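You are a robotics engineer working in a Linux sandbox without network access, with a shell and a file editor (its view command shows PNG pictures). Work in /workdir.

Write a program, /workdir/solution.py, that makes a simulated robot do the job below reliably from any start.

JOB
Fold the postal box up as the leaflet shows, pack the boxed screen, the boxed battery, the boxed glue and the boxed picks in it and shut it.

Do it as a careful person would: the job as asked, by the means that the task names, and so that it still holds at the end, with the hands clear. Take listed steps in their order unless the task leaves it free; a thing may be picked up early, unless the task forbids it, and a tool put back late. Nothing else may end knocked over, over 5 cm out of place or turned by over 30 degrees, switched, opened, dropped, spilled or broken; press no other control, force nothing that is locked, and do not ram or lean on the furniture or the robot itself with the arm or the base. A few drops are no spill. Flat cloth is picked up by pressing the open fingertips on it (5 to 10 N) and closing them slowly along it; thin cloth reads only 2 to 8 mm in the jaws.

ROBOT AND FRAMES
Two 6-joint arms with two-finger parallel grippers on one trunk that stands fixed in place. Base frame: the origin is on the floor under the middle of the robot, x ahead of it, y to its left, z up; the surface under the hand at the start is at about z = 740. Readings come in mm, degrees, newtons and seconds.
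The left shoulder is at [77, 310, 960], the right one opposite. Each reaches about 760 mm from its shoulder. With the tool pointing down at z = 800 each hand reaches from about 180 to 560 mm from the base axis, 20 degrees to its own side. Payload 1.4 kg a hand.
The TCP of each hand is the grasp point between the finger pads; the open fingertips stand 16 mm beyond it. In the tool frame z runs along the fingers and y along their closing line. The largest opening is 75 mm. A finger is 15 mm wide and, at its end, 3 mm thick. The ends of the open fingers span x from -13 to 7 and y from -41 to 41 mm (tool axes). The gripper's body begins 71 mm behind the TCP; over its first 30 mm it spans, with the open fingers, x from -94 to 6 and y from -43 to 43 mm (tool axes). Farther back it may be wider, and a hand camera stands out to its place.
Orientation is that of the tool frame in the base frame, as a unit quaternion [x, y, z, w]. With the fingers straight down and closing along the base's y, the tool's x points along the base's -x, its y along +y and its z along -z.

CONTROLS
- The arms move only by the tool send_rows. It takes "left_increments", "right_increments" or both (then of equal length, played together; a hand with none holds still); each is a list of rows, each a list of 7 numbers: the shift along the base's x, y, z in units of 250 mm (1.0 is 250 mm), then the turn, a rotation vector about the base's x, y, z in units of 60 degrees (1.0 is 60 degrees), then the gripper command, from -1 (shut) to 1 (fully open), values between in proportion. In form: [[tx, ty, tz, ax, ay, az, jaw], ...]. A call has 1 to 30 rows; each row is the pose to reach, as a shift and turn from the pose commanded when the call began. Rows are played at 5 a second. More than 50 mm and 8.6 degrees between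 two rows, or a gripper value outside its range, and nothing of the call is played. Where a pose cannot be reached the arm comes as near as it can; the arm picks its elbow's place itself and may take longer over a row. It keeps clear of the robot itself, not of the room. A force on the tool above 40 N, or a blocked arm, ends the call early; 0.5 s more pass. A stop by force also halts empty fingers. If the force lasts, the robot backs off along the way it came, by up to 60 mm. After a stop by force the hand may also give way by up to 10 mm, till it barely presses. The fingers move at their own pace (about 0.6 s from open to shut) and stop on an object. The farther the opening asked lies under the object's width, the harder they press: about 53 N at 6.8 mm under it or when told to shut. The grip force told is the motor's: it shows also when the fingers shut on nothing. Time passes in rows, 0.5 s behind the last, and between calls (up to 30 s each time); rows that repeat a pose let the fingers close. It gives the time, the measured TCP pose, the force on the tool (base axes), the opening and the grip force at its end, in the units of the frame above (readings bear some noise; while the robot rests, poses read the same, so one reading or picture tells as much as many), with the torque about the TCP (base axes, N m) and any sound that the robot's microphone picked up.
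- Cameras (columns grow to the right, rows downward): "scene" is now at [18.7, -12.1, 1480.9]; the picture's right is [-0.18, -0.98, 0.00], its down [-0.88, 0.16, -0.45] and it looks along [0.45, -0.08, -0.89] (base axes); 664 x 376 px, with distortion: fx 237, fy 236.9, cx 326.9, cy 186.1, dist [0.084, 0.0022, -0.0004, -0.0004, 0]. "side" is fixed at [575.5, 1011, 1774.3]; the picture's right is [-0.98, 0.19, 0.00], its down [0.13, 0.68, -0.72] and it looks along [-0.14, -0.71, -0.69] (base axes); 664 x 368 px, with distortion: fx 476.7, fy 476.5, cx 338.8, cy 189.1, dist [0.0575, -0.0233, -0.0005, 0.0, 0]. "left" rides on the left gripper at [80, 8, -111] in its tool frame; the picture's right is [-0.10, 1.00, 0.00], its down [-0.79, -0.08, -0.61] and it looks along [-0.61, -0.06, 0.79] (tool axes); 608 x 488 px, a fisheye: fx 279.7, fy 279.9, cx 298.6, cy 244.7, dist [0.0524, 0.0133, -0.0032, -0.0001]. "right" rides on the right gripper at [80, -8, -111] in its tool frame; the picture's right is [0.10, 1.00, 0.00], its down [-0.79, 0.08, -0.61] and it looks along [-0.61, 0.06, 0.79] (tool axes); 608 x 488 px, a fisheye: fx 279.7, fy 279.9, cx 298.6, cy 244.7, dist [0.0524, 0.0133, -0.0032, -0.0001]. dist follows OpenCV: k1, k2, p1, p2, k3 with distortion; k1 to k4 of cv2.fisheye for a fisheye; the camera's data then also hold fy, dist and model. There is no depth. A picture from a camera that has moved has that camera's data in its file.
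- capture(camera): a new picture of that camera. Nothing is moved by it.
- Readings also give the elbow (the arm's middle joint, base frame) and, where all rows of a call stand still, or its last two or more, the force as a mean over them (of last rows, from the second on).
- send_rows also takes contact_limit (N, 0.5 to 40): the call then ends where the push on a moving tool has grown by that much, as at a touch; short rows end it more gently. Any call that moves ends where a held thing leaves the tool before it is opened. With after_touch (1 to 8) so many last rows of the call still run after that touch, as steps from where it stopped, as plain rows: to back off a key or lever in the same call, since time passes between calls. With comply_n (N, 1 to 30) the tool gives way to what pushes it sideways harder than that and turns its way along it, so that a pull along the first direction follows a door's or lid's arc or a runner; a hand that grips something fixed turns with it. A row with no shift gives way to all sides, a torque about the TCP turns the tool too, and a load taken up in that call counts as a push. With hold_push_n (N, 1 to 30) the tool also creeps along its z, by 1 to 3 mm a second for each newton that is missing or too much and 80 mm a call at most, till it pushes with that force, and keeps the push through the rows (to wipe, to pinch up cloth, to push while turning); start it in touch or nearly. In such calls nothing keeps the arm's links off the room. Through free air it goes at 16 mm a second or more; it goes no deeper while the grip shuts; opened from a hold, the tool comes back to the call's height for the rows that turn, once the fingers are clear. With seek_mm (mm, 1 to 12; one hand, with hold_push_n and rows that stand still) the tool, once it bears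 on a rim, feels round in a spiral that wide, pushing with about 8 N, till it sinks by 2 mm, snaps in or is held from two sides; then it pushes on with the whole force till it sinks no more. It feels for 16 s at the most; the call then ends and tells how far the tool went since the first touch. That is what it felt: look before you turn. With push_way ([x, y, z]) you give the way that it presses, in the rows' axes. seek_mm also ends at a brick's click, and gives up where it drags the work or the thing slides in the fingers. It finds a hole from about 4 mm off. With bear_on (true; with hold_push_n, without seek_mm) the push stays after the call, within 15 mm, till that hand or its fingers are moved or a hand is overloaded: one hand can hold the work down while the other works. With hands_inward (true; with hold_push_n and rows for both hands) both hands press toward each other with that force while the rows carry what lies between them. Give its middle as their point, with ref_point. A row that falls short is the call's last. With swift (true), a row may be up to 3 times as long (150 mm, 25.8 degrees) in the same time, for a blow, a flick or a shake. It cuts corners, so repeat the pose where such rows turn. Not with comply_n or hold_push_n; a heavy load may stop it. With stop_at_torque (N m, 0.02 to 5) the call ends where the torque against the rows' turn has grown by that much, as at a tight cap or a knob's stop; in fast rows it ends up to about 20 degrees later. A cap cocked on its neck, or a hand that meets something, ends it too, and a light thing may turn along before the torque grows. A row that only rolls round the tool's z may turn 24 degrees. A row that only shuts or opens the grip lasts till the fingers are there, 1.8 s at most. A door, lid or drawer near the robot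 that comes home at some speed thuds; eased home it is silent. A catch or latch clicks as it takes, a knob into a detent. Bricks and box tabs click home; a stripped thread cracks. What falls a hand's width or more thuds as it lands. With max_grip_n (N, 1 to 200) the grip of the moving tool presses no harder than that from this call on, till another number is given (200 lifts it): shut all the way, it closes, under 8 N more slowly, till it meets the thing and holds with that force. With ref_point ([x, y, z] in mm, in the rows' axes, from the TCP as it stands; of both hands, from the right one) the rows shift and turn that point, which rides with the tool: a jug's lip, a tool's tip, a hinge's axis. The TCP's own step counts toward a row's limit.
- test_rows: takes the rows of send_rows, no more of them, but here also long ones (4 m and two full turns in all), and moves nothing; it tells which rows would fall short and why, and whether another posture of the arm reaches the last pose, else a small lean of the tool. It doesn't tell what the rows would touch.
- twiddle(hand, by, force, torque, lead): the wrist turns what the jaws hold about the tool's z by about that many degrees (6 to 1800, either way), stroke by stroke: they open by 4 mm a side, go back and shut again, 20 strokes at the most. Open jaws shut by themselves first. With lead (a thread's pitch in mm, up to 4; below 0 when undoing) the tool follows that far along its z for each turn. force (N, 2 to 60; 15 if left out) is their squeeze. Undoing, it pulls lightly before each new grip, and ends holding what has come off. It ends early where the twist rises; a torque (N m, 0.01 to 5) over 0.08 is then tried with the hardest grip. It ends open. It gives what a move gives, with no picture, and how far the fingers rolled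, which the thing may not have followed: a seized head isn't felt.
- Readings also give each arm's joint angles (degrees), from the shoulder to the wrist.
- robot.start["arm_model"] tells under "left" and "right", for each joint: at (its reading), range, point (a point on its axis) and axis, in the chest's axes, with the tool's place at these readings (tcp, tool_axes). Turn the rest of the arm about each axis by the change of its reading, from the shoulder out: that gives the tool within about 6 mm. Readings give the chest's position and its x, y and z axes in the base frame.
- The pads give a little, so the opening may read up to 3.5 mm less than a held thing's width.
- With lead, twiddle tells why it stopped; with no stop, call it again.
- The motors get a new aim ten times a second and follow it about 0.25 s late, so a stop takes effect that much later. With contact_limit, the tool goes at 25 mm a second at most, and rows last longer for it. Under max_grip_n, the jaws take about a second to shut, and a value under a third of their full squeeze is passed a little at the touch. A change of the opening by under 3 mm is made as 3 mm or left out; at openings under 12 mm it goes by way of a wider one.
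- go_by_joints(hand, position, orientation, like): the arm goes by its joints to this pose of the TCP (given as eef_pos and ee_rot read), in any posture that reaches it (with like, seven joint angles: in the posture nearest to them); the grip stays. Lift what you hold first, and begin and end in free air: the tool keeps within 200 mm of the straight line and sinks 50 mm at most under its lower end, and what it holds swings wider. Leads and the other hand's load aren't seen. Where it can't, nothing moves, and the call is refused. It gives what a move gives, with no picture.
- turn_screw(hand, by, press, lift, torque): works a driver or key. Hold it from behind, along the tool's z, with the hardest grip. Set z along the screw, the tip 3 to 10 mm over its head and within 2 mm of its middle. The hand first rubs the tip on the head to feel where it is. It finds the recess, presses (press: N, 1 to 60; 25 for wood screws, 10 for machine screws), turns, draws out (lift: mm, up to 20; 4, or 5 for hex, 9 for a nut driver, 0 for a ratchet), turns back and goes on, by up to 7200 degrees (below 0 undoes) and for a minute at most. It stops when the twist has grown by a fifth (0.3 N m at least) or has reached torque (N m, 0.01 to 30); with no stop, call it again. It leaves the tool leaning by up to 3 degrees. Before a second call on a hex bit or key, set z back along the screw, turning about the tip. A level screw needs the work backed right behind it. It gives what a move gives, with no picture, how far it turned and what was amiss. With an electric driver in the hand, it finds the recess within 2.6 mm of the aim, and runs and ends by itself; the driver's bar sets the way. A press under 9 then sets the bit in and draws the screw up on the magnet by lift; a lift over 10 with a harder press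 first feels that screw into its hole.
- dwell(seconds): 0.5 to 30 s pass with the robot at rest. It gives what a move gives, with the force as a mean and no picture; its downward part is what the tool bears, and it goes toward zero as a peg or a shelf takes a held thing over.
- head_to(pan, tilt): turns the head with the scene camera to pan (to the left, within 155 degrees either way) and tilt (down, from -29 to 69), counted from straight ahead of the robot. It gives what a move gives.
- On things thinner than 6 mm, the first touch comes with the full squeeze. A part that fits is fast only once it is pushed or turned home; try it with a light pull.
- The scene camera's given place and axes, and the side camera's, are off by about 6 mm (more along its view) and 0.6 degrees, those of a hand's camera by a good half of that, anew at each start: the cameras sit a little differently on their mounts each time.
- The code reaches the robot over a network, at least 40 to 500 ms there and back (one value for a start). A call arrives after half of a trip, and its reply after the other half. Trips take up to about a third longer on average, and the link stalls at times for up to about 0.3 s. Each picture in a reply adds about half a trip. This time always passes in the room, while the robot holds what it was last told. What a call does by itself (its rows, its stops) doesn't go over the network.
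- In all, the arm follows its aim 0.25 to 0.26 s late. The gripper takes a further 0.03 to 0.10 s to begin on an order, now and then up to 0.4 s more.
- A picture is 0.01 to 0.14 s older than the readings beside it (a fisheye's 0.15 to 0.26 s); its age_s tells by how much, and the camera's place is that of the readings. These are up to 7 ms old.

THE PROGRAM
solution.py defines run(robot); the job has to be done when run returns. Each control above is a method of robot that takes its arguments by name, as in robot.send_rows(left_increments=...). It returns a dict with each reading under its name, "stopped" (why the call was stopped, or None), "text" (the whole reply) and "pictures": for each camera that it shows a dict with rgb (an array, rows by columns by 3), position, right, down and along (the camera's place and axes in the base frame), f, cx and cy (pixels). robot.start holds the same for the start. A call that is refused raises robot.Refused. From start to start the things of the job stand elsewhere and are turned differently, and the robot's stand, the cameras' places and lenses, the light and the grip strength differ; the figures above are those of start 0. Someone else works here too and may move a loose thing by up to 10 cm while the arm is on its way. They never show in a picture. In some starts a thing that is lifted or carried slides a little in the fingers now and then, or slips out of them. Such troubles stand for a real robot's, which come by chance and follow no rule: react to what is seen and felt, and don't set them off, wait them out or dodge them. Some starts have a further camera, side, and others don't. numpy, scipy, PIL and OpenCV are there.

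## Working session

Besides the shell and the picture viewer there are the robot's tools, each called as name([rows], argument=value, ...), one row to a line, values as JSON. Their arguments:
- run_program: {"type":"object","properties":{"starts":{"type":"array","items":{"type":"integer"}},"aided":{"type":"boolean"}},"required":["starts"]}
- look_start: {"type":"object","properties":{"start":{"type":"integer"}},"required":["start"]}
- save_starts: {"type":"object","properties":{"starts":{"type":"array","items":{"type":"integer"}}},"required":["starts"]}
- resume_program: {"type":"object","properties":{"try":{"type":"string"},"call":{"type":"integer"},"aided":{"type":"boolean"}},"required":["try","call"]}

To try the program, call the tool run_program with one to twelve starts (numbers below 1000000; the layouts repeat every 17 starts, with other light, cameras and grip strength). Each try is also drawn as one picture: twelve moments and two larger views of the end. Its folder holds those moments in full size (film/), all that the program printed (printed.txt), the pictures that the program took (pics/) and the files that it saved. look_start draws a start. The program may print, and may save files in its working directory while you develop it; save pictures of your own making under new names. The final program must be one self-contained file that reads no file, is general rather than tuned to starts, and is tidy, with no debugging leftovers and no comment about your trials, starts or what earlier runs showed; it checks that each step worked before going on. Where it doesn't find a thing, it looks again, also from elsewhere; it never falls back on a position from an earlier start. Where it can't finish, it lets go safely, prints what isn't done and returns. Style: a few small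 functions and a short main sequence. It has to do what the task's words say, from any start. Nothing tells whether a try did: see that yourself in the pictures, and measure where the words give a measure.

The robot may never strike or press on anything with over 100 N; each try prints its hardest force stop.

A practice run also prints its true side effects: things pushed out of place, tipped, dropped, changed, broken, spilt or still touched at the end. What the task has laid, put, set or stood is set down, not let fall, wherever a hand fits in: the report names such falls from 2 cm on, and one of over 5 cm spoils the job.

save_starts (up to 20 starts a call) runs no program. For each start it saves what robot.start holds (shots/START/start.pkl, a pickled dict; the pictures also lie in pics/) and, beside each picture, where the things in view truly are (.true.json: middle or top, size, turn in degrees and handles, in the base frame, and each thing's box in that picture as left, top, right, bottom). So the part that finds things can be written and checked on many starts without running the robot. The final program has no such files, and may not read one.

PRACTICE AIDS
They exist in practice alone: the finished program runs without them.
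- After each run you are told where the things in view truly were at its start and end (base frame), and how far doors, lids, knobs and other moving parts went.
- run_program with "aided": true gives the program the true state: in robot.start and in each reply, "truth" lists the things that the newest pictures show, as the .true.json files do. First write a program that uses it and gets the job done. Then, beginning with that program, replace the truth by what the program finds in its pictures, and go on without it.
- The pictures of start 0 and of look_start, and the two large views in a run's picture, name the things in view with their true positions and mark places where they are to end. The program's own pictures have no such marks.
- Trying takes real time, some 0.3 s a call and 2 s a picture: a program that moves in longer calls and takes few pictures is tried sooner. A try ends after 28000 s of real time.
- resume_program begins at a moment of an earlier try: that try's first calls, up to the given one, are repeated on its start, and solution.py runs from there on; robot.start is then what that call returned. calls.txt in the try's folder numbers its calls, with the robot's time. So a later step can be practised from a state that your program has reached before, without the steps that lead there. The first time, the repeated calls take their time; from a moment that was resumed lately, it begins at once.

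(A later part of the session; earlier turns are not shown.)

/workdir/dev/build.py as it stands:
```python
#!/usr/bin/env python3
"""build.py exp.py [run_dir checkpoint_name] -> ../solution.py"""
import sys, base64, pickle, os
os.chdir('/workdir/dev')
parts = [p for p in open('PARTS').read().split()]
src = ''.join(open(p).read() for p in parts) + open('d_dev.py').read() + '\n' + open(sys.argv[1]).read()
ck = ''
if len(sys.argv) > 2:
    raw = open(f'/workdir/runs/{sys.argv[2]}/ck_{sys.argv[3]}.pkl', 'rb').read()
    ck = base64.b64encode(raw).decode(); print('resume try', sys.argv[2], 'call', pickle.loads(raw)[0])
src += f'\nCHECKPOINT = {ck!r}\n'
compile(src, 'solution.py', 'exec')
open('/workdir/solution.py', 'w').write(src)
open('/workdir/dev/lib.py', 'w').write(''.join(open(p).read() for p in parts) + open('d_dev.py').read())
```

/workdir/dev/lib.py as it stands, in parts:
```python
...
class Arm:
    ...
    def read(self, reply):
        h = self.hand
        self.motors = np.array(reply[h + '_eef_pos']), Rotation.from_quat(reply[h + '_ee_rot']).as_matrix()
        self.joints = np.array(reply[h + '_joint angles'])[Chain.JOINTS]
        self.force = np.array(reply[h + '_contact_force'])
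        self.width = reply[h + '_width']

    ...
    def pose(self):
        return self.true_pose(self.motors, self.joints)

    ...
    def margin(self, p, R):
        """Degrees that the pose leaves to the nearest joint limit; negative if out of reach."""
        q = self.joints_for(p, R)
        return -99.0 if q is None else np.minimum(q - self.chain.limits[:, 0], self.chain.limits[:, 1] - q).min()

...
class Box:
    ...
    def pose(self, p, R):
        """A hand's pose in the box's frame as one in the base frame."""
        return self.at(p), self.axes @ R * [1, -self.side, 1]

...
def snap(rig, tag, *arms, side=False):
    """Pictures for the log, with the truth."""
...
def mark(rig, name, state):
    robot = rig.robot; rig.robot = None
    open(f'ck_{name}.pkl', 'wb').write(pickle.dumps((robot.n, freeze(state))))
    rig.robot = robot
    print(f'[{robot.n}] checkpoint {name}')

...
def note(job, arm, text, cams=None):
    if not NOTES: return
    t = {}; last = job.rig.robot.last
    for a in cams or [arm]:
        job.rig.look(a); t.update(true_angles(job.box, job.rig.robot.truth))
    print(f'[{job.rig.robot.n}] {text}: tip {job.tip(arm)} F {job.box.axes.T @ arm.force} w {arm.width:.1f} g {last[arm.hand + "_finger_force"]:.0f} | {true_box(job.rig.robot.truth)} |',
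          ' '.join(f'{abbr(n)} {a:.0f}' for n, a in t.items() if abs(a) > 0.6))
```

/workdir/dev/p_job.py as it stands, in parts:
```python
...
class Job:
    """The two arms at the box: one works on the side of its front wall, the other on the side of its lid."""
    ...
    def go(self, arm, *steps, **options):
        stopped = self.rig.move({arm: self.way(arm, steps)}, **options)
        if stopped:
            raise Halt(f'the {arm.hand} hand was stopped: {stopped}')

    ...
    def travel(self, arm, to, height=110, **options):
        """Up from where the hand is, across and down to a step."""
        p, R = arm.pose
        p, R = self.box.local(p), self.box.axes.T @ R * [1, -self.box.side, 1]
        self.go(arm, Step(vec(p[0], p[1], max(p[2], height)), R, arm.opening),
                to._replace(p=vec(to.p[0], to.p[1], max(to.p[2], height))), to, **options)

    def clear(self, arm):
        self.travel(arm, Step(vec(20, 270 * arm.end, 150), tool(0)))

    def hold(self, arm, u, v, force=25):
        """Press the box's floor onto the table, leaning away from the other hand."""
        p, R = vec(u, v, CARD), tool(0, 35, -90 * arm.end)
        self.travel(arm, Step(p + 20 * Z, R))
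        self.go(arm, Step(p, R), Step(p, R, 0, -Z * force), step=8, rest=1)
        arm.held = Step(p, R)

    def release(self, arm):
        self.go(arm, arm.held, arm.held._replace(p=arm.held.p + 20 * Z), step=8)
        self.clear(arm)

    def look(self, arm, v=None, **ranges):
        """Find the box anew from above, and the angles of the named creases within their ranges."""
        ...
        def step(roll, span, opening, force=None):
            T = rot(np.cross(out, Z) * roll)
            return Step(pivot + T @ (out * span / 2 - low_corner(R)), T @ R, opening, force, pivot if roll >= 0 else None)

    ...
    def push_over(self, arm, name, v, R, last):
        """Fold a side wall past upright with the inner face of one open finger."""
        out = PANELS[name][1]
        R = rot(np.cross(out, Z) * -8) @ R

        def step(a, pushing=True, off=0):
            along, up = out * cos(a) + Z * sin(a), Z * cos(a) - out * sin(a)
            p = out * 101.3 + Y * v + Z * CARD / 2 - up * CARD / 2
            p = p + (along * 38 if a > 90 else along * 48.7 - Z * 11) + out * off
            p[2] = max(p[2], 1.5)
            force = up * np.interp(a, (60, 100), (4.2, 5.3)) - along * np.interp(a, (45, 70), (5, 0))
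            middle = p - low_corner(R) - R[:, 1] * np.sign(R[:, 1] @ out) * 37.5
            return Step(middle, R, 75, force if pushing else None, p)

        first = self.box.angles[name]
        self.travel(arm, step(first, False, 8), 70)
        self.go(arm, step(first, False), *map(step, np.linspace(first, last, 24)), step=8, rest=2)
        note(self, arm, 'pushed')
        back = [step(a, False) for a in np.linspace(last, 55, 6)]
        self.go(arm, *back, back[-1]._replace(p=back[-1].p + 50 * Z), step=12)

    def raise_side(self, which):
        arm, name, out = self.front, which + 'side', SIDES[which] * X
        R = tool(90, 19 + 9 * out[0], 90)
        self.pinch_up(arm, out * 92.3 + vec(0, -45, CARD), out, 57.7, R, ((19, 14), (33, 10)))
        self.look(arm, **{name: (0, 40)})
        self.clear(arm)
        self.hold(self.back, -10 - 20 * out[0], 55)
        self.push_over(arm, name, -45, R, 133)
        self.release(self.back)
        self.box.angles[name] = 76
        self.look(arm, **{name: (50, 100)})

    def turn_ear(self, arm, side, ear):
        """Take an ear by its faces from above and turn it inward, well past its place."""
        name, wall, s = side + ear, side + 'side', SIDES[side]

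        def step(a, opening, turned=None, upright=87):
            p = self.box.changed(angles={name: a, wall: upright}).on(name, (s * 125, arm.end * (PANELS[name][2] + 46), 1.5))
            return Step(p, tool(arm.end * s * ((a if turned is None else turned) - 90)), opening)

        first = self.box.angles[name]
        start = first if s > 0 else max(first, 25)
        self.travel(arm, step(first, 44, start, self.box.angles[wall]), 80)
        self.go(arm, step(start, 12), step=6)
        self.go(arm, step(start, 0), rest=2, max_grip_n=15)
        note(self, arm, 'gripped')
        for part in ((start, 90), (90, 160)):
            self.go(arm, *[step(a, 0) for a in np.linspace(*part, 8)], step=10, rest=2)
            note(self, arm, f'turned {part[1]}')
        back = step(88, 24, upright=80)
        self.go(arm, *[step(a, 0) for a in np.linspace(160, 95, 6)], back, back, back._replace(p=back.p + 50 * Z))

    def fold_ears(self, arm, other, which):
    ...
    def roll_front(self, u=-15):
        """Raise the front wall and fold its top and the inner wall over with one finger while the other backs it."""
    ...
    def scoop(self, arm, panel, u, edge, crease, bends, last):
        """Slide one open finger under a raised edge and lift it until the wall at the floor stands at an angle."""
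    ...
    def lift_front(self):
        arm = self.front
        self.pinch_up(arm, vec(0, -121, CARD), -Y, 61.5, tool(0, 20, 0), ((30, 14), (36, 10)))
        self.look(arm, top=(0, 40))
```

```bash
cd /workdir/runs; for r in 019 020 021 022 023 024 025 026 027 028; do echo == $r; grep -v 'changed by' ${r}_start3/log.txt | grep -v '^  File\|^    ' | cut -c1-200 | head -34; done
```

```text
== 019
   [95] stopped: stopped in row 4 (right hand): the force
right land [-2.5 -4.7 -2.5] free 0.4 [-1.  -1.4 27.6]
   [97] left hand out of reach, approached as far as the arm can row 2 (row 2: the arm would meet the robot's body; short by 31.0 mm and 0.0 degrees)
Traceback (most recent call last):
<run_path>.Halt: an arm is in the way of the robot itself
== 020
   [95] stopped: stopped in row 4 (right hand): the force
right land [-1.8 -4.6 -2.5] free 0.6 [-0.7 -1.  29. ]
45 [-16.2   3.9  -3.7] [-4.58, -0.23, -0.26] [-0.6 -0.5 27. ] [99] in: box [403.0, 4.0, 741.0] -177 t0 Sr=36
60 [-11.3   1.2  -4. ] [-3.56, -0.5, -1.65] [ 0.2 -0.7 27.1] [103] in: box [403.0, 4.0, 741.0] -177 t0 Sr=49
75 [-12.3   1.3  -0.8] [-4.17, 0.6, -1.17] [ 0.2 -1.2 27.1] [107] in: box [403.0, 4.0, 741.0] -177 t0 Sr=65
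90 [-14.4   1.8  -0.4] [-5.37, -0.13, 6.31] [ 1.6 -1.1 27.3] [111] in: box [404.0, 4.0, 741.0] -177 t0 Sr=79
105 [-12.4   1.8  -0.5] [-4.72, 0.38, 2.01] [-0.1 -2.7 27.5] [115] in: box [404.0, 4.0, 741.0] -177 t0 Sr=97
120 [-10.7   3.    1.1] [-4.21, 0.65, 2.64] [ 0.5 -1.1 27.2] [119] in: box [404.0, 4.0, 741.0] -177 t0 Sr=118
135 [-8.8  2.   3.2] [-4.27, -0.64, 7.16] [-0.1 -1.4 26.3] [123] in: box [404.0, 4.0, 741.0] -177 t0 EBr=-5 EFr=-5 Sr=137
[127] wait: box [404.0, 4.0, 741.0] -177 t0 EBr=-1 EFr=-1 Sr=76
[129] wait: box [404.0, 4.0, 741.0] -177 t0 EBr=-1 EFr=-1 Sr=76
[131] wait: box [404.0, 4.0, 741.0] -177 t0 EBr=-1 EFr=-1 Sr=76
[131] checkpoint near
[133] end: box [404.0, 4.0, 741.0] -177 t0 EBr=-1 EFr=-1 Sr=76
== 021
137 [-5.6 -1.2  2.1] [-3.48, 0.46, 4.89] [ 0.1 -0.6 25.9] [133] in: box [404.0, 4.0, 741.0] -177 t0 EBr=-3 EFr=-3 Sr=136
137 [-6.4 -0.6  1.4] [-3.0, 0.9, 5.03] [ 0.9 -0.1 26. ] [137] in: box [404.0, 4.0, 741.0] -177 t0 EBr=-3 EFr=-3 Sr=136
[-3.1  1.2  5.8] [139] in: box [404.0, 5.0, 741.0] -177 t0 EBr=-4 EFr=-4 Sr=137
150 [-3.4 -1.3  4.8] [-3.6, 0.18, 13.76] [ 0.1 -0.6 27.8] [143] in: box [404.0, 5.0, 741.0] -177 t0 EBr=-21 EFr=-22 Sr=144
165 [ 1.  -2.9  7.1] [-3.68, 0.03, 23.61] [-0.7 -0.9 28.2] [147] in: box [404.0, 5.0, 741.0] -177 t0 EBr=-70 EFr=-70 Sr=158
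178 [ 5.5 -4.5 10.8] [-3.33, -0.18, 26.89] [ 0.2 -0.9 27.3] [151] in: box [404.0, 5.0, 741.0] -177 t0 EBr=-79 EFr=-79 Sr=162
[153] checkpoint near
   [154] left hand out of reach, approached as far as the arm can row 4 (row 4: the arm would meet the other arm; short by 20.0 mm and 0.0 degrees)
   [154] the left forearm leant on something, up to 4 N 
Traceback (most recent call last):
<run_path>.Halt: an arm is in the way of the robot itself
== 022
{'stopped': None, 'text': "left hand would fall short: row 19, 20, 21, 22, 23, 24 (row 19: the arm would meet the robot's body; short by 8.0 mm and 0.0 degrees; no clear posture reaches the last pose 
0 -90 0 0 [(200, "e robot's body"), (180, "e robot's body"), ('ok', 150)]
0 -90 15 0 [(220, "e robot's body"), (210, "e robot's body"), ('ok', 150)]
0 -90 30 0 [(250, "e robot's body"), (240, "e robot's body"), ('ok', 150)]
0 -45 0 0 [(190, "e robot's body"), (180, "e robot's body"), ('ok', 150)]
0 0 0 0 [(160, "e robot's body"), (160, "e robot's body"), ('ok', 150)]
0 -90 25 -90 [(200, "e robot's body"), (180, "e robot's body"), ('ok', 150)]
0 -130 0 0 [(250, "e robot's body"), (230, "e robot's body"), ('ok', 150)]
120 -90 0 0 [(200, "e robot's body"), (180, "e robot's body"), ('ok', 150)]
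120 -90 15 0 [(220, "e robot's body"), (210, "e robot's body"), ('ok', 150)]
120 -90 30 0 [(250, "e robot's body"), (240, "e robot's body"), ('ok', 150)]
120 -45 0 0 [(190, "e robot's body"), (180, "e robot's body"), ('ok', 150)]
120 0 0 0 [(160, "e robot's body"), (160, "e robot's body"), ('ok', 150)]
120 -90 25 -90 [(200, "e robot's body"), (180, "e robot's body"), ('ok', 150)]
120 -130 0 0 [(250, "e robot's body"), (230, "e robot's body"), ('ok', 150)]
230 -90 0 0 [(200, "e robot's body"), (180, "e robot's body"), ('ok', 150)]
230 -90 15 0 [(220, "e robot's body"), (210, "e robot's body"), ('ok', 150)]
230 -90 30 0 [(250, "e robot's body"), (240, "e robot's body"), (180, "e robot's body")]
230 -45 0 0 [(190, "e robot's body"), (180, "e robot's body"), (180, "e robot's body")]
230 0 0 0 [(190, "e robot's body"), (180, "e robot's body"), ('ok', 150)]
230 -90 25 -90 [(200, "e robot's body"), (180, "e robot's body"), (150, "e robot's body")]
230 -130 0 0 [(250, "e robot's body"), (230, "e robot's body"), ('ok', 150)]
== 023
[41] look [386.4   8.2 739.3] 3.0 q0.95 | 392,3,741 -178 t0 | 
[46] roll 18 w 51.7: tip [-127.4  -46.9    8.4] F [ 0.6 -1.2 26. ] w 50.2 g 9 | 389,4,741 -178 t0 | NS 23
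   [48] TIGHT hands 258 platform 17 joints 33
[51] roll 30 w 48.6: tip [-127.3  -45.6   12.6] F [ 1.8 -1.  27. ] w 45.1 g 8 | 386,4,742 -177 t0 | NS 39
   [53] TIGHT hands 259 platform 10 joints 32
   [53] left hand out of reach, approached as far as the arm can row 10 (row 10: the arm would meet the robot's body; short by 8.0 mm and 2.0 degrees)
Traceback (most recent call last):
<run_path>.Halt: an arm is in the way of the robot itself
== 024
[41] look [386.1   8.1 739.2] 2.9 q0.95 | 392,3,741 -178 t0 | 
[46] roll 19 w 51.0: tip [112.9 -42.1   3.3] F [ 3.5 -0.7 24.3] w 49.8 g 10 | 392,3,741 -178 t0 | FS 23
[51] roll 33 w 51.0: tip [113.5 -42.6   6.2] F [ 2.9  2.  22.4] w 43.7 g 1 | 394,4,742 -178 t0 | FS 42
[56] look [387.5   7.1 740.4] 2.3 q0.95 | 393,4,742 -178 t0 | FS 13/15
[62] pushed: tip [ 34.8 -42.   35.8] F [ 5.2 -1.   4. ] w 75.0 g 0 | 393,4,741 -178 t0 | FS 137 FFE -4 FBE -4
[68] look [386.5   8.  739.9] 2.5 q0.94 | 393,5,742 -178 t0 | FS 76/75 FFE 0/-1
[73] roll 19 w 49.8: tip [-123.7  -42.3    8.2] F [ 0.5 -0.6 26.4] w 48.2 g 9 | 390,5,741 -178 t0 | NS 23
[78] roll 33 w 46.1: tip [-124.9  -42.    11.7] F [ 1.4 -0.  26.8] w 43.7 g 14 | 387,6,742 -177 t0 | NS 42
[83] look [381.1  10.8 739.6] 3.7 q0.94 | 387,6,742 -177 t0 | NS 15/14 FS 76/75 FFE 0/-1
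[90] pushed: tip [-34.1 -39.7  38.3] F [-3.8 -1.9  2.2] w 75.0 g 0 | 387,6,741 -177 t0 | NS 132 FBE -1 FS 75
[96] look [381.6  10.4 740.4] 3.6 q0.93 | 387,7,742 -177 t0 | NS 71/72 FS 76/75 FFE 0/-1
[96] checkpoint sides
[102] swept: tip [ 93.6 -44.8  42. ] F [-2.  -0.9  0.5] w 0.0 g 0 | 387,7,741 -177 t0 | FFE 151 FS 67 NS 72 FBE -1
[106] swept: tip [-97.2 -48.5  39.8] F [-0.5 -0.1  0.2] w 0.0 g 0 | 387,7,741 -177 t0 | NFE 155 NS 65 FBE -1 FS 67
[112] look [382.   12.  739.9] 3.6 q0.87 | 387,7,742 -177 t0 | NS 64/65 NFE 31/85 FS 69/67 FFE 82/82
[118] swept: tip [98.9 44.3 43.1] F [-1.2  0.5  0.2] w 0.0 g 38 | 387,5,742 -177 t0 | FBE 158 FS 68 NFE 85 FFE 84 NS 65
[122] swept: tip [-101.6   45.1   42.1] F [-0.5  1.1  0.7] w 0.0 g 38 | 387,5,742 -177 t0 | NS 72 NBE 15 NFE 85 FFE 84 FS 68 FBE 86
   [126] TIGHT hands 221 platform 98 joints 4
   [127] TIGHT hands 233 platform 224 joints 4
[128] look [378.1  11.5 739.8] 7.3 q0.16 | 394,13,742 -166 t0 | NS 68/56 NFE 33/85 NBE 35/11 FS 72/59 FFE 82/76 FBE 107/86
[128] checkpoint ears
== 025
[102] swept: tip [ 99.8 -81.2  34.7] F [  1.9 -13.5  13.2] w 0.0 g 0 | 387,6,742 -177 t0 | FFE 15 FS 98 FBE -2 NS 72 inner 1
[106] swept: tip [-101.9  -53.2   25.8] F [-0.9 -1.7  0.7] w 0.0 g 0 | 387,6,741 -177 t0 | NS 99 FBE -1 FS 75 inner 1
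[111] look [382.4  11.1 739.8] 3.5 q0.94 | 387,6,742 -177 t0 | inner 0/1 NS 71/72 NFE 1/1 FS 76/75 FFE 2/2
[117] swept: tip [100.9  45.2  31.8] F [-1.   3.8  1.4] w 0.0 g 38 | 387,3,741 -177 t0 | FS 100 inner 1 FFE 2 NFE 1 NS 72
[121] swept: tip [-103.2   48.8   27.2] F [-1.   1.1  2.6] w 0.0 g 38 | 386,3,741 -178 t0 | NS 99 inner 1 NFE 1 FFE 2 FS 75
   [125] TIGHT hands 236 platform 97 joints 4
[126] look [382.4   5.3 740.6] 3.1 q0.93 | 386,2,742 -178 t0 | inner 0/1 NS 70/72 NFE 2/1 NBE 1/1 FS 76/75 FFE 2 FBE 1/1
   [127] TIGHT hands 249 platform 201 joints 4
[127] checkpoint ears
[132] roll 30 w 58.7: tip [ -21.1 -151.6   12.1] F [ 1.7 -0.8 23.1] w 51.4 g 6 | 386,5,742 -178 t0 | inner 14 top 23 NFE 1 FFE 2 NS 72 FS 75
[137] roll 36 w 52.5: tip [ -22.1 -153.5   13. ] F [ 1.1 -0.8 24.7] w 48.8 g 7 | 386,7,742 -178 t0 | inner 16 top 30 NFE 1 FFE 2 NS 72 FS 75
[142] roll 38 w 57.3: tip [ -22.1 -157.8   14. ] F [ 0.9 -1.2 22.7] w 48.2 g 7 | 385,11,742 -178 t0 | inner 15 top 28 NFE 1 FFE 2 NS 71 FS 75
[146] look [379.8  16.1 740. ] 3.3 q0.94 | 385,11,742 -178 t0 | top 0/9 inner 11/2 NS 71/71 NFE 1/1 NBE 1 FS 76/75 FFE 2/2 FBE 2
[149] checkpoint held
[152] under: tip [ -21.3 -178.7    1.7] F [-0.5 -2.4  0. ] w 0.0 g 0 | 385,11,741 -178 t0 | inner 2 top 9 NS 71 NBE 1 NFE 1 FS 75 FFE 2
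[154] raised: tip [-22.5 -63.7  99.8] F [-1.4 -0.3 -0.1] w 0.0 g 0 | 385,11,741 -178 t0 | NS 71 NBE 1 top 11 NFE 1 inner 2 FS 75 FFE 2
[156] over: tip [-22.7 -68.9  50.9] F [ 0.1 -0.3 -0.5] w 55.0 g 0 | 385,11,741 -178 t0 | top 11 NS 71 NFE 1 inner 2 NBE 1 FS 75 FFE 2
[158] down 100: tip [-19.1 -54.1  36.6] F [-1.4 -0.3 -0.6] w 44.0 g 0 | 385,11,741 -178 t0 | NS 71 top 11 NFE 1 inner 2 NBE 1 FFE 2 FS 75
[160] down 140: tip [-14.5 -45.6  24.9] F [-0.6 -1.2  0.4] w 31.2 g 0 | 385,11,741 -178 t0 | NS 71 top 11 NFE 1 NBE 1 inner 2 FS 75 FFE 2
[162] down 175: tip [-14.6 -55.1  17.9] F [ 0.5  0.9 -0.3] w 12.2 g 0 | 385,11,741 -178 t0 | top 11 NS 71 NFE 1 inner 2 NBE 1 FFE 2 FS 75
[164] squeezed: tip [-14.9 -55.   18.1] F [0.7 0.4 0.1] w 0.0 g 7 | 385,11,741 -178 t0 | top 11 NS 71 NFE 1 inner 2 NBE 1 FFE 2 FS 75
[166] pushed: tip [-16.8 -65.2   5.8] F [0.5 0.2 0.9] w 0.0 g 6 | 385,11,741 -178 t0 | top 11 NS 71 inner 2 NFE 1 NBE 1 FFE 2 FS 75
[168] opened: tip [-22.4 -76.1  15.5] F [ 0.4  0.5 -0.2] w 40.0 g 0 | 385,11,741 -178 t0 | top 11 NS 71 inner 2 NFE 1 NBE 1 FFE 2 FS 75
[173] end: box [385.0, 12.0, 742.0] -178 t0 EBr=1 EFr=1 I=2 T=11
== 026
[102] swept 45: tip [ 102.9 -111.1   23.3] F [ 4.3  1.2 -1.8] w 14.6 g 0 | 387,7,742 -177 t0 | FFE 11 FBE -1 FS 101 NS 72
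[104] swept 100: tip [116.7 -96.3  33.4] F [ 5.2 -5.9  3.8] w 53.8 g 0 | 387,6,742 -177 t1 | FFE 11 FS 108 FBE -6 NS 72 front -2 inner 1
[106] swept 162: tip [107.8 -40.   28.1] F [ 2.4 -0.5  2.4] w 22.7 g 0 | 386,6,741 -177 t0 | FS 106 FFE 1 FBE -2 NS 72 inner 1
[110] swept 45: tip [-101.4 -109.3   25.7] F [-2.5 -1.1  1.1] w 14.7 g 0 | 386,6,742 -177 t0 | NFE 12 NS 101 front -1 inner 1 FBE 1 FS 75
[112] swept 100: tip [-117.5 -104.6   29.2] F [-5.3 -5.8  4.3] w 53.8 g 0 | 386,6,742 -177 t1 | NFE 12 back 1 NS 109 FBE 1 FS 75 front -3 top 1 inner 1
[114] swept 162: tip [-109.9  -51.6   23.4] F [-2.9 -1.5  0.8] w 22.4 g 0 | 386,6,742 -177 t0 | NFE 10 NS 105 FBE 1 FS 75 front -1 inner 1
[119] look [383.5  12.7 739.7] 3.1 q0.93 | 389,7,742 -178 t0 | inner 0/1 NS 71/72 NFE 1/1 FS 76/75
[125] swept 45: tip [103.4 110.6  23.3] F [ 3.7 -0.1 -0.7] w 14.6 g 0 | 388,4,742 -178 t0 | FBE 10 inner 1 FS 102 NFE 1 NS 72
[127] swept 100: tip [116.6  93.   32.3] F [5.5 3.7 1.3] w 53.8 g 0 | 388,4,742 -178 t1 | FBE 10 front 1 inner 1 FS 112 NFE 1 NS 72 back -3
[129] swept 162: tip [105.9  39.6  27.2] F [0.1 1.3 0.5] w 21.4 g 0 | 387,4,741 -178 t0 | FS 111 inner 1 NFE 1 NS 71
[133] swept 45: tip [-104.1  108.5   25.1] F [-4.9  0.5 -0.6] w 14.4 g 0 | 386,3,742 -179 t0 | NBE 10 inner 1 NS 103 FS 75
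[135] swept 100: tip [-121.2  101.6   29.5] F [-6.6  3.7  3.9] w 53.8 g 0 | 386,3,742 -179 t1 | NBE 10 front 1 inner 1 NS 110 back -2 FS 75
[137] swept 162: tip [-110.5   50.4   23.5] F [-3.3  2.   0.3] w 22.4 g 0 | 387,3,742 -179 t0 | front 1 NS 106 NBE 7 inner 1 FS 75
   [141] TIGHT hands 236 platform 85 joints 3
[142] look [384.    5.  740.9] 2.7 q0.94 | 388,1,742 -178 t0 | front 0/1 inner 0/1 NS 70/72 NFE 1/1 FS 77/75 FFE -1
   [143] TIGHT hands 248 platform 201 joints 4
[143] checkpoint ears
[148] roll 30 w 58.4: tip [ -21.1 -151.1   12. ] F [ 0.4 -2.4 22.5] w 50.9 g 6 | 388,4,742 -178 t0 | inner 14 top 23 NS 72 FS 75
[153] roll 38 w 56.6: tip [ -21.3 -152.9   14.1] F [ 1.2 -4.7 22.1] w 47.8 g 5 | 387,7,742 -178 t0 | inner 16 top 34 NS 72 FS 75
[157] look [381.8  11.4 739.8] 2.9 q0.94 | 387,7,742 -178 t0 | top 10/10 inner 0/2 NS 71/71 NFE 1/1 NBE 1 FS 76/75 FBE 2
[163] under: tip [ -21.1 -153.9   23.5] F [ 0.4 -3.5  2.4] w 60.0 g 0 | 387,7,741 -178 t0 | inner 2 top 10 NS 71 FS 75
[165] lifted 20: tip [ -20.9 -137.9   66.9] F [-0.1 -1.9 -3.9] w 60.3 g 2 | 387,7,741 -178 t0 | inner 15 top 40 NS 71 front 2 FS 75
[167] lifted 50: tip [ -23.2 -101.1  105.1] F [-0.2  0.4 -1.3] w 60.0 g 0 | 387,7,741 -178 t0 | NS 71 inner 2 top 17 FS 75
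[169] lifted 88: tip [-22.  -45.6 115.3] F [-1.5 -0.8  0.7] w 60.0 g 0 | 387,7,741 -178 t0 | NS 71 FS 75 top 17 inner 2
[170] checkpoint held
[173] raised: tip [-22.1 -64.3  91.3] F [-0.6 -0.1  0.3] w 0.2 g 0 | 387,7,741 -178 t0 | NS 71 top 17 inner 2 FS 75
[175] over: tip [-22.9 -68.9  54.7] F [-0.5 -0.1  0.5] w 55.5 g 0 | 387,7,741 -178 t0 | NS 71 top 17 inner 2 FS 75
[177] down 100: tip [-19.5 -53.1  36.5] F [0.1 0.  0.4] w 43.5 g 0 | 387,7,741 -178 t0 | NS 71 top 17 inner 2 FS 75
[179] down 140: tip [-14.2 -45.5  24.5] F [-0.6 -1.   0.4] w 30.6 g 0 | 387,7,741 -178 t0 | NS 71 top 17 inner 2 FS 75
[181] down 175: tip [-16.  -56.1  17.1] F [ 0.3  0.6 -0.6] w 12.5 g 0 | 387,7,741 -178 t0 | top 17 NS 71 inner 2 FS 75
[183] squeezed: tip [-15.3 -55.4  17.7] F [ 0.2 -0.4  0.1] w 0.0 g 2 | 387,7,741 -178 t0 | top 17 NS 71 inner 2 FS 75
[185] pushed: tip [-16.5 -65.5   4.2] F [ 0.6 -0.2 -0.6] w 0.0 g 1 | 387,7,741 -178 t0 | top 17 NS 71 inner 2 FS 75
[187] opened: tip [-21.4 -77.2  15.3] F [-0.1  0.7 -0.4] w 40.0 g 0 | 387,7,741 -178 t0 | top 17 NS 71 inner 2 FS 75
[192] end: box [387.0, 7.0, 742.0] -178 t0 I=2 T=17
== 027
[102] gripped: tip [ 102.6 -124.7   24.5] F [ 2.4  1.3 -0.1] w 23.0 g 0 | 387,7,741 -177 t0 | FFE 6 NS 72 FS 78 FBE -1
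[104] turned 90: tip [ 55.9 -78.8  26.9] F [-1.6 -0.5 -0.3] w 2.4 g 29 | 387,7,741 -177 t0 | FFE 89 FS 90 NS 72 FBE -1
[106] turned 160: tip [ 86.4 -34.9  26.8] F [-1.   0.7 -1.5] w 2.4 g 30 | 387,7,741 -177 t0 | FFE 158 FS 90 NS 72 FBE -1
[110] gripped: tip [ -87.8 -121.9   26.9] F [-1.4 -1.  -0.6] w 23.7 g 0 | 387,7,741 -177 t0 | NFE 20 NS 74 FBE -1 FS 75
[112] turned 90: tip [-55.2 -78.9  26.9] F [-1.6 -0.9  0.8] w 2.6 g 15 | 387,7,741 -177 t0 | NFE 89 NS 86 FBE -1 FFE 87
[114] turned 160: tip [-84.7 -33.9  24.6] F [ 1.5  2.2 -0.5] w 2.7 g 15 | 387,7,741 -177 t0 | NFE 159 NS 88 FBE -1 FS 75
[120] look [381.5  11.6 739.9] 3.7 q0.91 | 387,7,741 -177 t0 | NS 71/72 NFE 87/87 FS 76/75 FFE 88/87
[126] gripped: tip [102.8 124.4  23.6] F [ 2.3 -0.5 -0.7] w 26.1 g 0 | 387,5,741 -177 t0 | FBE 5 NFE 87 FFE 87 NS 72 FS 79
[128] turned 90: tip [59.7 79.9 25.8] F [ 2.6  0.9 -1.6] w 2.4 g 28 | 387,4,742 -177 t0 | FBE 89 front 1 NFE 87 FFE 87 FS 90 NS 72
[130] turned 160: tip [83.  41.4 24.9] F [-1.5  3.2 -0.6] w 3.5 g 18 | 386,4,742 -177 t0 | FBE 151 front 1 FS 89 NFE 87 FFE 87 NS 72
[134] gripped: tip [-86.  121.4  26.7] F [-2.3  1.6  0. ] w 15.2 g 0 | 386,4,742 -177 t0 | NBE 23 front 1 NFE 87 FFE 87 NS 83
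[136] turned 90: tip [-56.8  80.5  26.3] F [-2.2  1.9  1.2] w 2.6 g 18 | 386,4,742 -177 t1 | NBE 90 front 1 NFE 87 back -1 NS 89 FFE 87 FBE 84
[138] turned 160: tip [-86.   38.6  24.1] F [ 2.1 -1.1 -1.7] w 2.6 g 18 | 386,4,742 -177 t0 | NBE 160 front 1 NS 88 NFE 87 FFE 87 FS 75 FBE 84
   [143] TIGHT hands 224 platform 225 joints 4
[144] look [381.1   7.1 740.8] 3.7 q0.93 | 386,3,742 -177 t0 | front 0/1 NS 71/72 NFE 88/87 NBE 88/88 FS 77/75 FFE 88/87 FBE 83/84
   [145] TIGHT hands 227 platform 224 joints 4
[145] checkpoint ears
[150] roll 30 w 56.8: tip [ -21.5 -151.7   11.3] F [-5.7 -3.9 22.5] w 48.5 g 0 | 386,5,742 -177 t0 | top 3 inner -1 NFE 87 FFE 89 NS 72 FS 82
[155] roll 38 w 52.2: tip [ -24.6 -151.2   12.7] F [-0.7 -1.9 23.7] w 45.8 g 0 | 387,8,742 -177 t0 | top 3 inner -1 NFE 87 FFE 78 NS 72 FS 75
[159] look [381.2  12.4 739.8] 4.2 q0.87 | 387,8,742 -177 t0 | top 3/3 NS 71/72 NFE 87/87 NBE 88 FS 76/75 FFE 83/78 FBE 84
[165] under: tip [ -21.  -153.5   23.4] F [-0.6 -3.1  4.1] w 60.0 g 0 | 387,8,741 -177 t0 | top 5 front 2 NBE 88 NS 72 NFE 87 FBE 84 FFE 78 FS 75
[167] lifted 20: tip [ -20.5 -136.1   71.3] F [ 0.3  0.6 -3.1] w 60.2 g 1 | 387,8,741 -177 t0 | inner 6 top 12 NBE 88 NS 72 front 25 NFE 87 FBE 84 FFE 78 FS 75
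[169] lifted 50: tip [ -21.4 -104.3  102.5] F [-1.2 -0.8 -2.4] w 60.2 g 1 | 387,8,741 -177 t0 | inner 6 top 12 NBE 88 NS 72 front 54 NFE 87 FBE 84 FFE 78 FS 75
[171] lifted 88: tip [-22.8 -47.8 113.8] F [-0.4 -2.2  1.3] w 60.2 g 0 | 387,8,741 -177 t0 | inner 6 top 12 NBE 88 NS 72 front 91 NFE 94 FBE 84 FS 75 FFE 93
[172] checkpoint held
[175] raised: tip [-22.5 -67.2  91.1] F [-0.2 -2.2  0.4] w 0.0 g 0 | 387,8,741 -177 t0 | inner 5 top 11 NBE 88 front 92 NS 72 NFE 97 FBE 84 FFE 98 FS 75
[177] over: tip [-22.1 -71.2  53.9] F [-0.7 -2.6  0.8] w 54.7 g 0 | 387,8,741 -177 t0 | top 5 inner 1 front 75 NFE 87 NBE 88 NS 72 FFE 87 FBE 84 FS 75
[179] down 100: tip [-23.1 -63.6  33.2] F [-0.5 -3.5  1. ] w 44.8 g 1 | 387,8,741 -177 t0 | top 5 front 80 inner 1 NFE 87 NBE 88 NS 72 FFE 87 FBE 84 FS 75
[181] down 140: tip [-22.4 -64.   25.4] F [-1.7 -5.9  0.9] w 31.5 g 2 | 387,8,741 -177 t0 | top 5 front 90 inner 1 NFE 91 NBE 88 NS 72 FFE 91 FBE 84 FS 75
[183] down 175: tip [-21.3 -73.7  22.9] F [-4.2 -4.6 11.7] w 13.4 g 3 | 387,8,741 -177 t0 | top 1 front 91 inner -3 NFE 91 NBE 88 NS 72 FFE 92 FBE 84 FS 75
[185] squeezed: tip [-21.6 -77.8  22.9] F [-4.6 -5.  13.1] w 2.2 g 32 | 387,8,741 -177 t0 | front 92 inner -4 NFE 94 NBE 88 NS 71 FFE 95 FBE 84 FS 75
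[187] pushed: tip [-24.2 -80.5  18. ] F [-1.5 -3.5 30. ] w 2.2 g 33 | 387,8,741 -177 t0 | front 91 inner -4 NFE 92 NBE 88 NS 71 FFE 92 FBE 84 FS 75
[189] opened: tip [-20.8 -76.1  19.2] F [-2.8  0.4  6.2] w 40.3 g 0 | 387,8,741 -177 t0 | front 89 top 16 inner 10 NFE 92 NBE 88 NS 71 FFE 90 FBE 84 FS 75
[194] end: box [387.0, 8.0, 742.0] -177 t0 EBl=84 EFr=87 F=51 I=1 T=5
== 028
[150] roll 30 w 54.7: tip [  -1.3 -152.8   13.5] F [-0.3 -1.2 24. ] w 48.2 g 11 | 386,7,741 -177 t0 | inner 16 top 19 NFE 87 FFE 87 NS 72 FS 75
[155] roll 36 w 52.2: tip [   2.4 -155.4   14.8] F [ 1.2 -3.1 24.4] w 47.0 g 10 | 385,12,741 -177 t0 | inner 33 top 15 NFE 87 FFE 87 NS 72 FS 75
[159] look [378.7  14.8 739.9] 3.8 q0.90 | 385,11,742 -177 t0 | top 14/4 inner 0/12 NS 71/72 NFE 87/87 NBE 89 FS 76/75 FFE 88/87 FBE 84
[165] under: tip [ -20.9 -151.8   24.6] F [-0.4 -0.4  0.9] w 60.0 g 0 | 385,11,741 -177 t0 | inner 12 top 4 NBE 88 NS 72 NFE 87 FBE 84 FFE 87 FS 75
[167] lifted 20: tip [ -21.  -137.8   69.4] F [-0.8 -0.6 -3. ] w 60.2 g 1 | 385,12,741 -177 t0 | inner 20 top 12 NBE 88 NS 72 front 18 NFE 87 FBE 84 FFE 87 FS 75
[169] lifted 50: tip [ -21.3 -106.6  101.3] F [ 0.5 -2.9 -1.4] w 60.2 g 1 | 385,12,741 -177 t0 | inner 22 top 13 NBE 88 NS 72 front 45 NFE 87 FBE 84 FFE 87 FS 75
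[171] lifted 88: tip [-22.1 -50.5 115.7] F [-1.  -1.6  1.6] w 60.0 g 0 | 385,12,741 -177 t0 | inner 22 NBE 88 top 13 NS 72 front 82 NFE 87 FBE 84 FS 75 FFE 87
[172] checkpoint held
[175] raised: tip [-16.8 -89.9  71.7] F [-0.5 -1.2 -0.7] w 51.0 g 0 | 385,12,741 -177 t0 | inner 18 top 11 front 85 NBE 88 NFE 88 NS 72 FFE 88 FBE 84 FS 75
[177] down 55: tip [-17.  -65.4  61. ] F [-0.3 -2.1  3.1] w 40.6 g 0 | 385,12,741 -177 t0 | inner 26 top 17 front 95 NFE 107 NBE 88 NS 71 FFE 113 FBE 84 FS 75
[179] down 100: tip [-17.4 -54.2  47. ] F [ 0.2 -7.8 12.2] w 41.3 g 1 | 385,12,741 -177 t0 | top 33 inner 36 front 103 NBE 88 NFE 140 NS 69 FFE 154 FBE 86 FS 72
[181] down 140: tip [-20.6 -53.4  44.7] F [ 2.2 -9.  31.7] w 28.5 g 0 | 385,11,741 -177 t0 | inner 34 top 38 front 104 NBE 88 NS 72 NFE 147 FFE 153 FBE 86 FS 72
   [182] stopped: stopped in row 4 (left hand): the force on the tool passed its limit at 42 N (the readings are from after the stop); the commanded pose is now the measured one
   [182] stops so far 1, the hardest at 42 N
   [182] stopped in row 4 (left hand) the force on the tool passed its limit at 42 N (the readings are from after the stop); the commanded pose is now the measured one
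Traceback (most recent call last):
<run_path>.Halt: the left hand was stopped: stopped in row 4 (left hand): the force on the tool passed its limit at 42 N (the readings are from after the stop); the commanded pose is now the measured 
```

```bash
cd /workdir; tail -12 runs/021_start3/calls.txt | cut -c1-250; cat > solution.py <<'EOF'
def run(robot):
    def show():
        t = robot.capture(camera='left')['truth']
        print([(x['name'][11:], round(x['now'])) for x in t if 'now' in x and abs(x['now']) > 1])
    show()
    robot.send_rows(left_increments=[[0, 0, 0.03 * k, 0, 0, 0, 1] for k in range(1, 16)])
    show()
    robot.dwell(seconds=5)
    show()
EOF
```

```text
143 403.5 s capture
144 408.2 s send_rows
145 408.7 s capture
146 413.4 s send_rows
147 413.9 s capture
148 419.0 s send_rows
149 419.5 s capture
150 424.8 s send_rows
151 425.2 s capture
152 430.9 s send_rows
153 431.4 s capture
154 433.4 s send_rows
```

resume_program(try="021_start3", call=151, aided=true)

```text
start 3: the program ran to its end; ended at 438 s after 5 calls; force stops 0; side effects: kit box is still touched; picture: runs/030_start3/film.png
truly, at the start (base frame, mm): postal box middle [392.0, 3.0, 741.0], turned -178.0 degrees; boxed screen middle [368.0, 476.0, 749.0], turned -108.0 degrees; postal box inside top [392.0, 1.0, 743.0], turned -178.0 degrees; boxed battery middle [463.0, 255.0, 749.0], turned -101.0 degrees; boxed glue middle [468.0, -470.0, 750.0], turned 94.0 degrees; boxed picks middle [319.0, -384.0, 748.0], turned 47.0 degrees; postal box right back ear middle [270.0, -106.0, 741.0], turned to 0.0 degrees (shut 90.0, open 0.0); postal box right lid wing middle [283.0, -210.0, 741.0], turned to 0.0 degrees (shut 90.0, open 0.0); postal box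 back wall middle [395.0, -103.0, 741.0], turned to -0.0 degrees (shut 90.0, open 0.0); postal box lid middle [399.0, -203.0, 741.0], turned to 0.0 degrees (shut 90.0, open 0.0); postal box right side middle [266.0, -1.0, 741.0], turned to 0.0 degrees (shut 90.0, open 0.0); postal box lid flap middle [402.0, -299.0, 741.0], turned to 0.0 degrees (shut 90.0, open 0.0); postal box left lid wing middle [514.0, -202.0, 741.0], turned to 0.0 degrees (shut 90.0, open 0.0); postal box left back ear middle [521.0, -98.0, 741.0], turned to 0.0 degrees (shut 90.0, open 0.0); postal box right front ear middle [262.0, 106.0, 741.0], turned to -0.0 degrees (shut 90.0, open 0.0); postal box left side middle [517.0, 7.0, 741.0], turned to 0.0 degrees (shut 90.0, open 0.0)
truly, at the end (base frame, mm): postal box middle [404.0, 5.0, 741.0], turned -177.0 degrees; boxed screen middle [368.0, 476.0, 749.0], turned -108.0 degrees; postal box inside top [404.0, 3.0, 743.0], turned -177.0 degrees; boxed battery middle [463.0, 255.0, 749.0], turned -101.0 degrees; boxed glue middle [468.0, -470.0, 750.0], turned 94.0 degrees; boxed picks middle [319.0, -384.0, 748.0], turned 47.0 degrees; postal box back wall middle [410.0, -101.0, 741.0], turned to 0.0 degrees (shut 90.0, open 0.0); postal box right side middle [305.0, -1.0, 766.0], turned to 95.1 degrees (shut 90.0, open 0.0); postal box right back ear middle [292.0, -100.0, 767.0], turned to -42.6 degrees (shut 90.0, open 0.0); postal box right front ear middle [280.0, 98.0, 767.0], turned to -42.6 degrees (shut 90.0, open 0.0); postal box left side middle [529.0, 11.0, 742.0], turned to 0.1 degrees (shut 90.0, open 0.0); postal box left back ear middle [535.0, -94.0, 742.0], turned to 0.0 degrees (shut 90.0, open 0.0); postal box front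 wall middle [398.0, 110.0, 742.0], turned to 0.1 degrees (shut 90.0, open 0.0); postal box lid middle [415.0, -201.0, 741.0], turned to -0.0 degrees (shut 90.0, open 0.0); postal box wall top middle [397.0, 138.0, 742.0], turned to -0.0 degrees (shut 90.0, open 0.0); postal box inner wall middle [395.0, 165.0, 742.0], turned to -0.0 degrees (shut 90.0, open 0.0)
truly, parts that move: postal box right back ear turns from 90 (shut) to 0 (open) degrees: 0 at the start, -78.9 to 0 on the way, -42.6 at the end; postal box right lid wing turns from 90 (shut) to 0 (open) degrees: 0 at the start, 0 to 0 on the way, 0 at the end; postal box back wall turns from 90 (shut) to 0 (open) degrees: -0 at the start, -0 to -0 on the way, 0 at the end; postal box lid turns from 90 (shut) to 0 (open) degrees: 0 at the start, 0 to 0 on the way, -0 at the end; postal box right side turns from 90 (shut) to 0 (open) degrees: 0 at the start, 0 to 161.6 on the way, 95.1 at the end; postal box lid flap turns from 90 (shut) to 0 (open) degrees: 0 at the start, 0 to 0 on the way, 0 at the end; postal box left lid wing turns from 90 (shut) to 0 (open) degrees: 0 at the start, 0 to 0 on the way, 0 at the end; postal box left back ear turns from 90 (shut) to 0 (open) degrees: 0 at the start, 0 to 0 on the way, 0 at the end
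[('right front ear', -79), ('right side', 162), ('right back ear', -79)]
[('right side', 95), ('right back ear', -43), ('right front ear', -43)]
[('right side', 95), ('right back ear', -43), ('right front ear', -43)]
```

```bash
cd /workdir/dev
python3 - <<'EOF'
import re
s = open('p_job.py').read()
s = s.replace("""            force = up * np.interp(a, (60, 100), (4.2, 5.3)) - along * np.interp(a, (45, 70), (5, 0))
""", """            force = up * np.interp(a, (60, 100), (4.2, 5.3)) - along * np.interp(a, (45, 70), (5, 0))
            force = force - Z * np.interp(a, (135, 144, 160), (0, 8, 18))
""")
s = s.replace("""        self.go(arm, step(first, False), *map(step, np.linspace(first, last, 24)), step=8, rest=2)
        note(self, arm, 'pushed')
        back = [step(a, False) for a in np.linspace(last, 55, 6)]
""", """        self.go(arm, step(first, False), *map(step, np.r_[np.linspace(first, 130, 22), np.linspace(134, last, 6)]), step=8, rest=2)
        note(self, arm, 'pushed')
        back = [step(a, False) for a in np.linspace(last, 70, 6)]
""")
s = s.replace("""        self.hold(self.back, -10 - 20 * out[0], 55)
        self.push_over(arm, name, -45, R, 133)
        self.release(self.back)
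        self.box.angles[name] = 76
        self.look(arm, **{name: (50, 100)})
""", """        self.hold(self.back, -15 - 25 * out[0], 55)
        self.push_over(arm, name, -35, R, 152)
        self.release(self.back)
        self.box.angles.update({name: 86, which + 'front ear': -22, which + 'back ear': -22})
        self.look(arm, **{name: (60, 104), which + 'front ear': (-50, 5), which + 'back ear': (-50, 5)})
""")
s = s.replace("""        start = first if s > 0 else max(first, 25)
        self.travel(arm, step(first, 44, start, self.box.angles[wall]), 80)
        self.go(arm, step(start, 12), step=6)
""", """        start = next(a for a in np.arange(max(first, -15), 120) if arm.margin(*self.box.pose(*step(a, 0)[:2])) > 3)
        turned = next(a for a in np.arange(start, 120) if arm.margin(*self.box.pose(*step(first, 0, a)[:2])) > 3)
        print('ear', name, first, start, turned)
        self.travel(arm, step(first, 60, turned, self.box.angles[wall]), 80)
        self.go(arm, step(start - 5, 14, start), step=6)
""")
s = s.replace("self.go(arm, step(start, 0), rest=2, max_grip_n=15)", "self.go(arm, step(start - 5, 0, start), rest=2, max_grip_n=15)")
s = s.replace("def step(a, opening, turned=None, upright=87):", "def step(a, opening, turned=None, upright=89):")
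s = s.replace("back = step(88, 24, upright=80)", "back = step(88, 24)")
open('p_job.py', 'w').write(s)
EOF
cat > e19.py <<'EOF'
def main(robot, state):
    rig, spot = state; rig.robot = robot
    job = Job(rig, spot)
    job.clear(job.back); job.look(job.front)
    job.raise_side('far '); job.raise_side('near ')
    mark(rig, 'sides', job)
    job.fold_ears(job.front, job.back, 'front ear')
    job.fold_ears(job.back, job.front, 'back ear')
    job.clear(job.back)
    mark(rig, 'ears', job)
    job.lift_front()
    job.clear(job.front)
    job.hold(job.back, -25, 15)
    job.scoop(job.front, 'inner', -20, -182.5, 'front', dict(top=14, inner=6), 88)
    job.box.angles['front'] = 49
    mark(rig, 'held', job)
    job.roll_front()
    job.clear(job.front)
    job.release(job.back)
    snap(rig, 'end', None, side=True)
    mark(rig, 'front', job)
EOF
python3 build.py e19.py 008_start3 cal
```

```text
resume try 008_start3 call 37
```

resume_program(try="008_start3", call=37, aided=true)

```text
start 3: the program ran to its end; ended at 530 s after 163 calls; force stops 0; side effects: none; picture: runs/031_start3/film.png
truly, at the start (base frame, mm): postal box middle [392.0, 3.0, 741.0], turned -178.0 degrees; boxed screen middle [368.0, 476.0, 749.0], turned -108.0 degrees; postal box inside top [392.0, 1.0, 743.0], turned -178.0 degrees; boxed battery middle [463.0, 255.0, 749.0], turned -101.0 degrees; boxed glue middle [468.0, -470.0, 750.0], turned 94.0 degrees; boxed picks middle [319.0, -384.0, 748.0], turned 47.0 degrees; postal box right back ear middle [270.0, -106.0, 741.0], turned to 0.0 degrees (shut 90.0, open 0.0); postal box right lid wing middle [283.0, -210.0, 741.0], turned to 0.0 degrees (shut 90.0, open 0.0); postal box back wall middle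 [395.0, -103.0, 741.0], turned to -0.0 degrees (shut 90.0, open 0.0); postal box lid middle [399.0, -203.0, 741.0], turned to 0.0 degrees (shut 90.0, open 0.0); postal box right side middle [266.0, -1.0, 741.0], turned to 0.0 degrees (shut 90.0, open 0.0); postal box lid flap middle [402.0, -299.0, 741.0], turned to 0.0 degrees (shut 90.0, open 0.0); postal box left lid wing middle [514.0, -202.0, 741.0], turned to 0.0 degrees (shut 90.0, open 0.0); postal box left back ear middle [521.0, -98.0, 741.0], turned to 0.0 degrees (shut 90.0, open 0.0); postal box right front ear middle [262.0, 106.0, 741.0], turned to -0.0 degrees (shut 90.0, open 0.0); postal box left side middle [517.0, 7.0, 741.0], turned to 0.0 degrees (shut 90.0, open 0.0)
truly, at the end (base frame, mm): postal box middle [388.0, 13.0, 742.0], turned -178.0 degrees; boxed screen middle [368.0, 476.0, 749.0], turned -108.0 degrees; postal box inside top [388.0, 11.0, 743.0], turned -178.0 degrees; boxed battery middle [463.0, 255.0, 749.0], turned -101.0 degrees; boxed glue middle [468.0, -470.0, 750.0], turned 94.0 degrees; boxed picks middle [319.0, -384.0, 748.0], turned 47.0 degrees; postal box lid flap middle [401.0, -289.0, 742.0], turned to 0.0 degrees (shut 90.0, open 0.0); postal box lid middle [397.0, -193.0, 742.0], turned to -0.0 degrees (shut 90.0, open 0.0); postal box left lid wing middle [512.0, -192.0, 742.0], turned to 0.0 degrees (shut 90.0, open 0.0); postal box wall top middle [384.0, 124.0, 783.0], turned to 31.3 degrees (shut 90.0, open 0.0); postal box inner wall middle [384.0, 103.0, 796.0], turned to 71.2 degrees (shut 90.0, open 0.0); postal box right lid wing middle [281.0, -201.0, 742.0], turned to 0.0 degrees (shut 90.0, open 0.0); postal box front wall middle [384.0, 109.0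, 761.0], turned to 52.3 degrees (shut 90.0, open 0.0); postal box back wall middle [393.0, -93.0, 742.0], turned to 0.0 degrees (shut 90.0, open 0.0); postal box left back ear middle [468.0, -65.0, 767.0], turned to 83.5 degrees (shut 90.0, open 0.0); postal box left front ear middle [459.0, 96.0, 767.0], turned to 86.8 degrees (shut 90.0, open 0.0)
truly, parts that move: postal box right back ear turns from 90 (shut) to 0 (open) degrees: 0 at the start, -21.8 to 159.7 on the way, 87.7 at the end; postal box right lid wing turns from 90 (shut) to 0 (open) degrees: 0 at the start, 0 to 0 on the way, 0 at the end; postal box back wall turns from 90 (shut) to 0 (open) degrees: -0 at the start, -0.2 to 0.1 on the way, 0 at the end; postal box lid turns from 90 (shut) to 0 (open) degrees: 0 at the start, -0.1 to 0 on the way, -0 at the end; postal box right side turns from 90 (shut) to 0 (open) degrees: 0 at the start, 0 to 144.6 on the way, 79.1 at the end; postal box lid flap turns from 90 (shut) to 0 (open) degrees: 0 at the start, 0 to 0 on the way, 0 at the end; postal box left lid wing turns from 90 (shut) to 0 (open) degrees: 0 at the start, 0 to 0 on the way, 0 at the end; postal box left back ear turns from 90 (shut) to 0 (open) degrees: 0 at the start, -46.6 to 150.9 on the way, 83.5 at the end
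```

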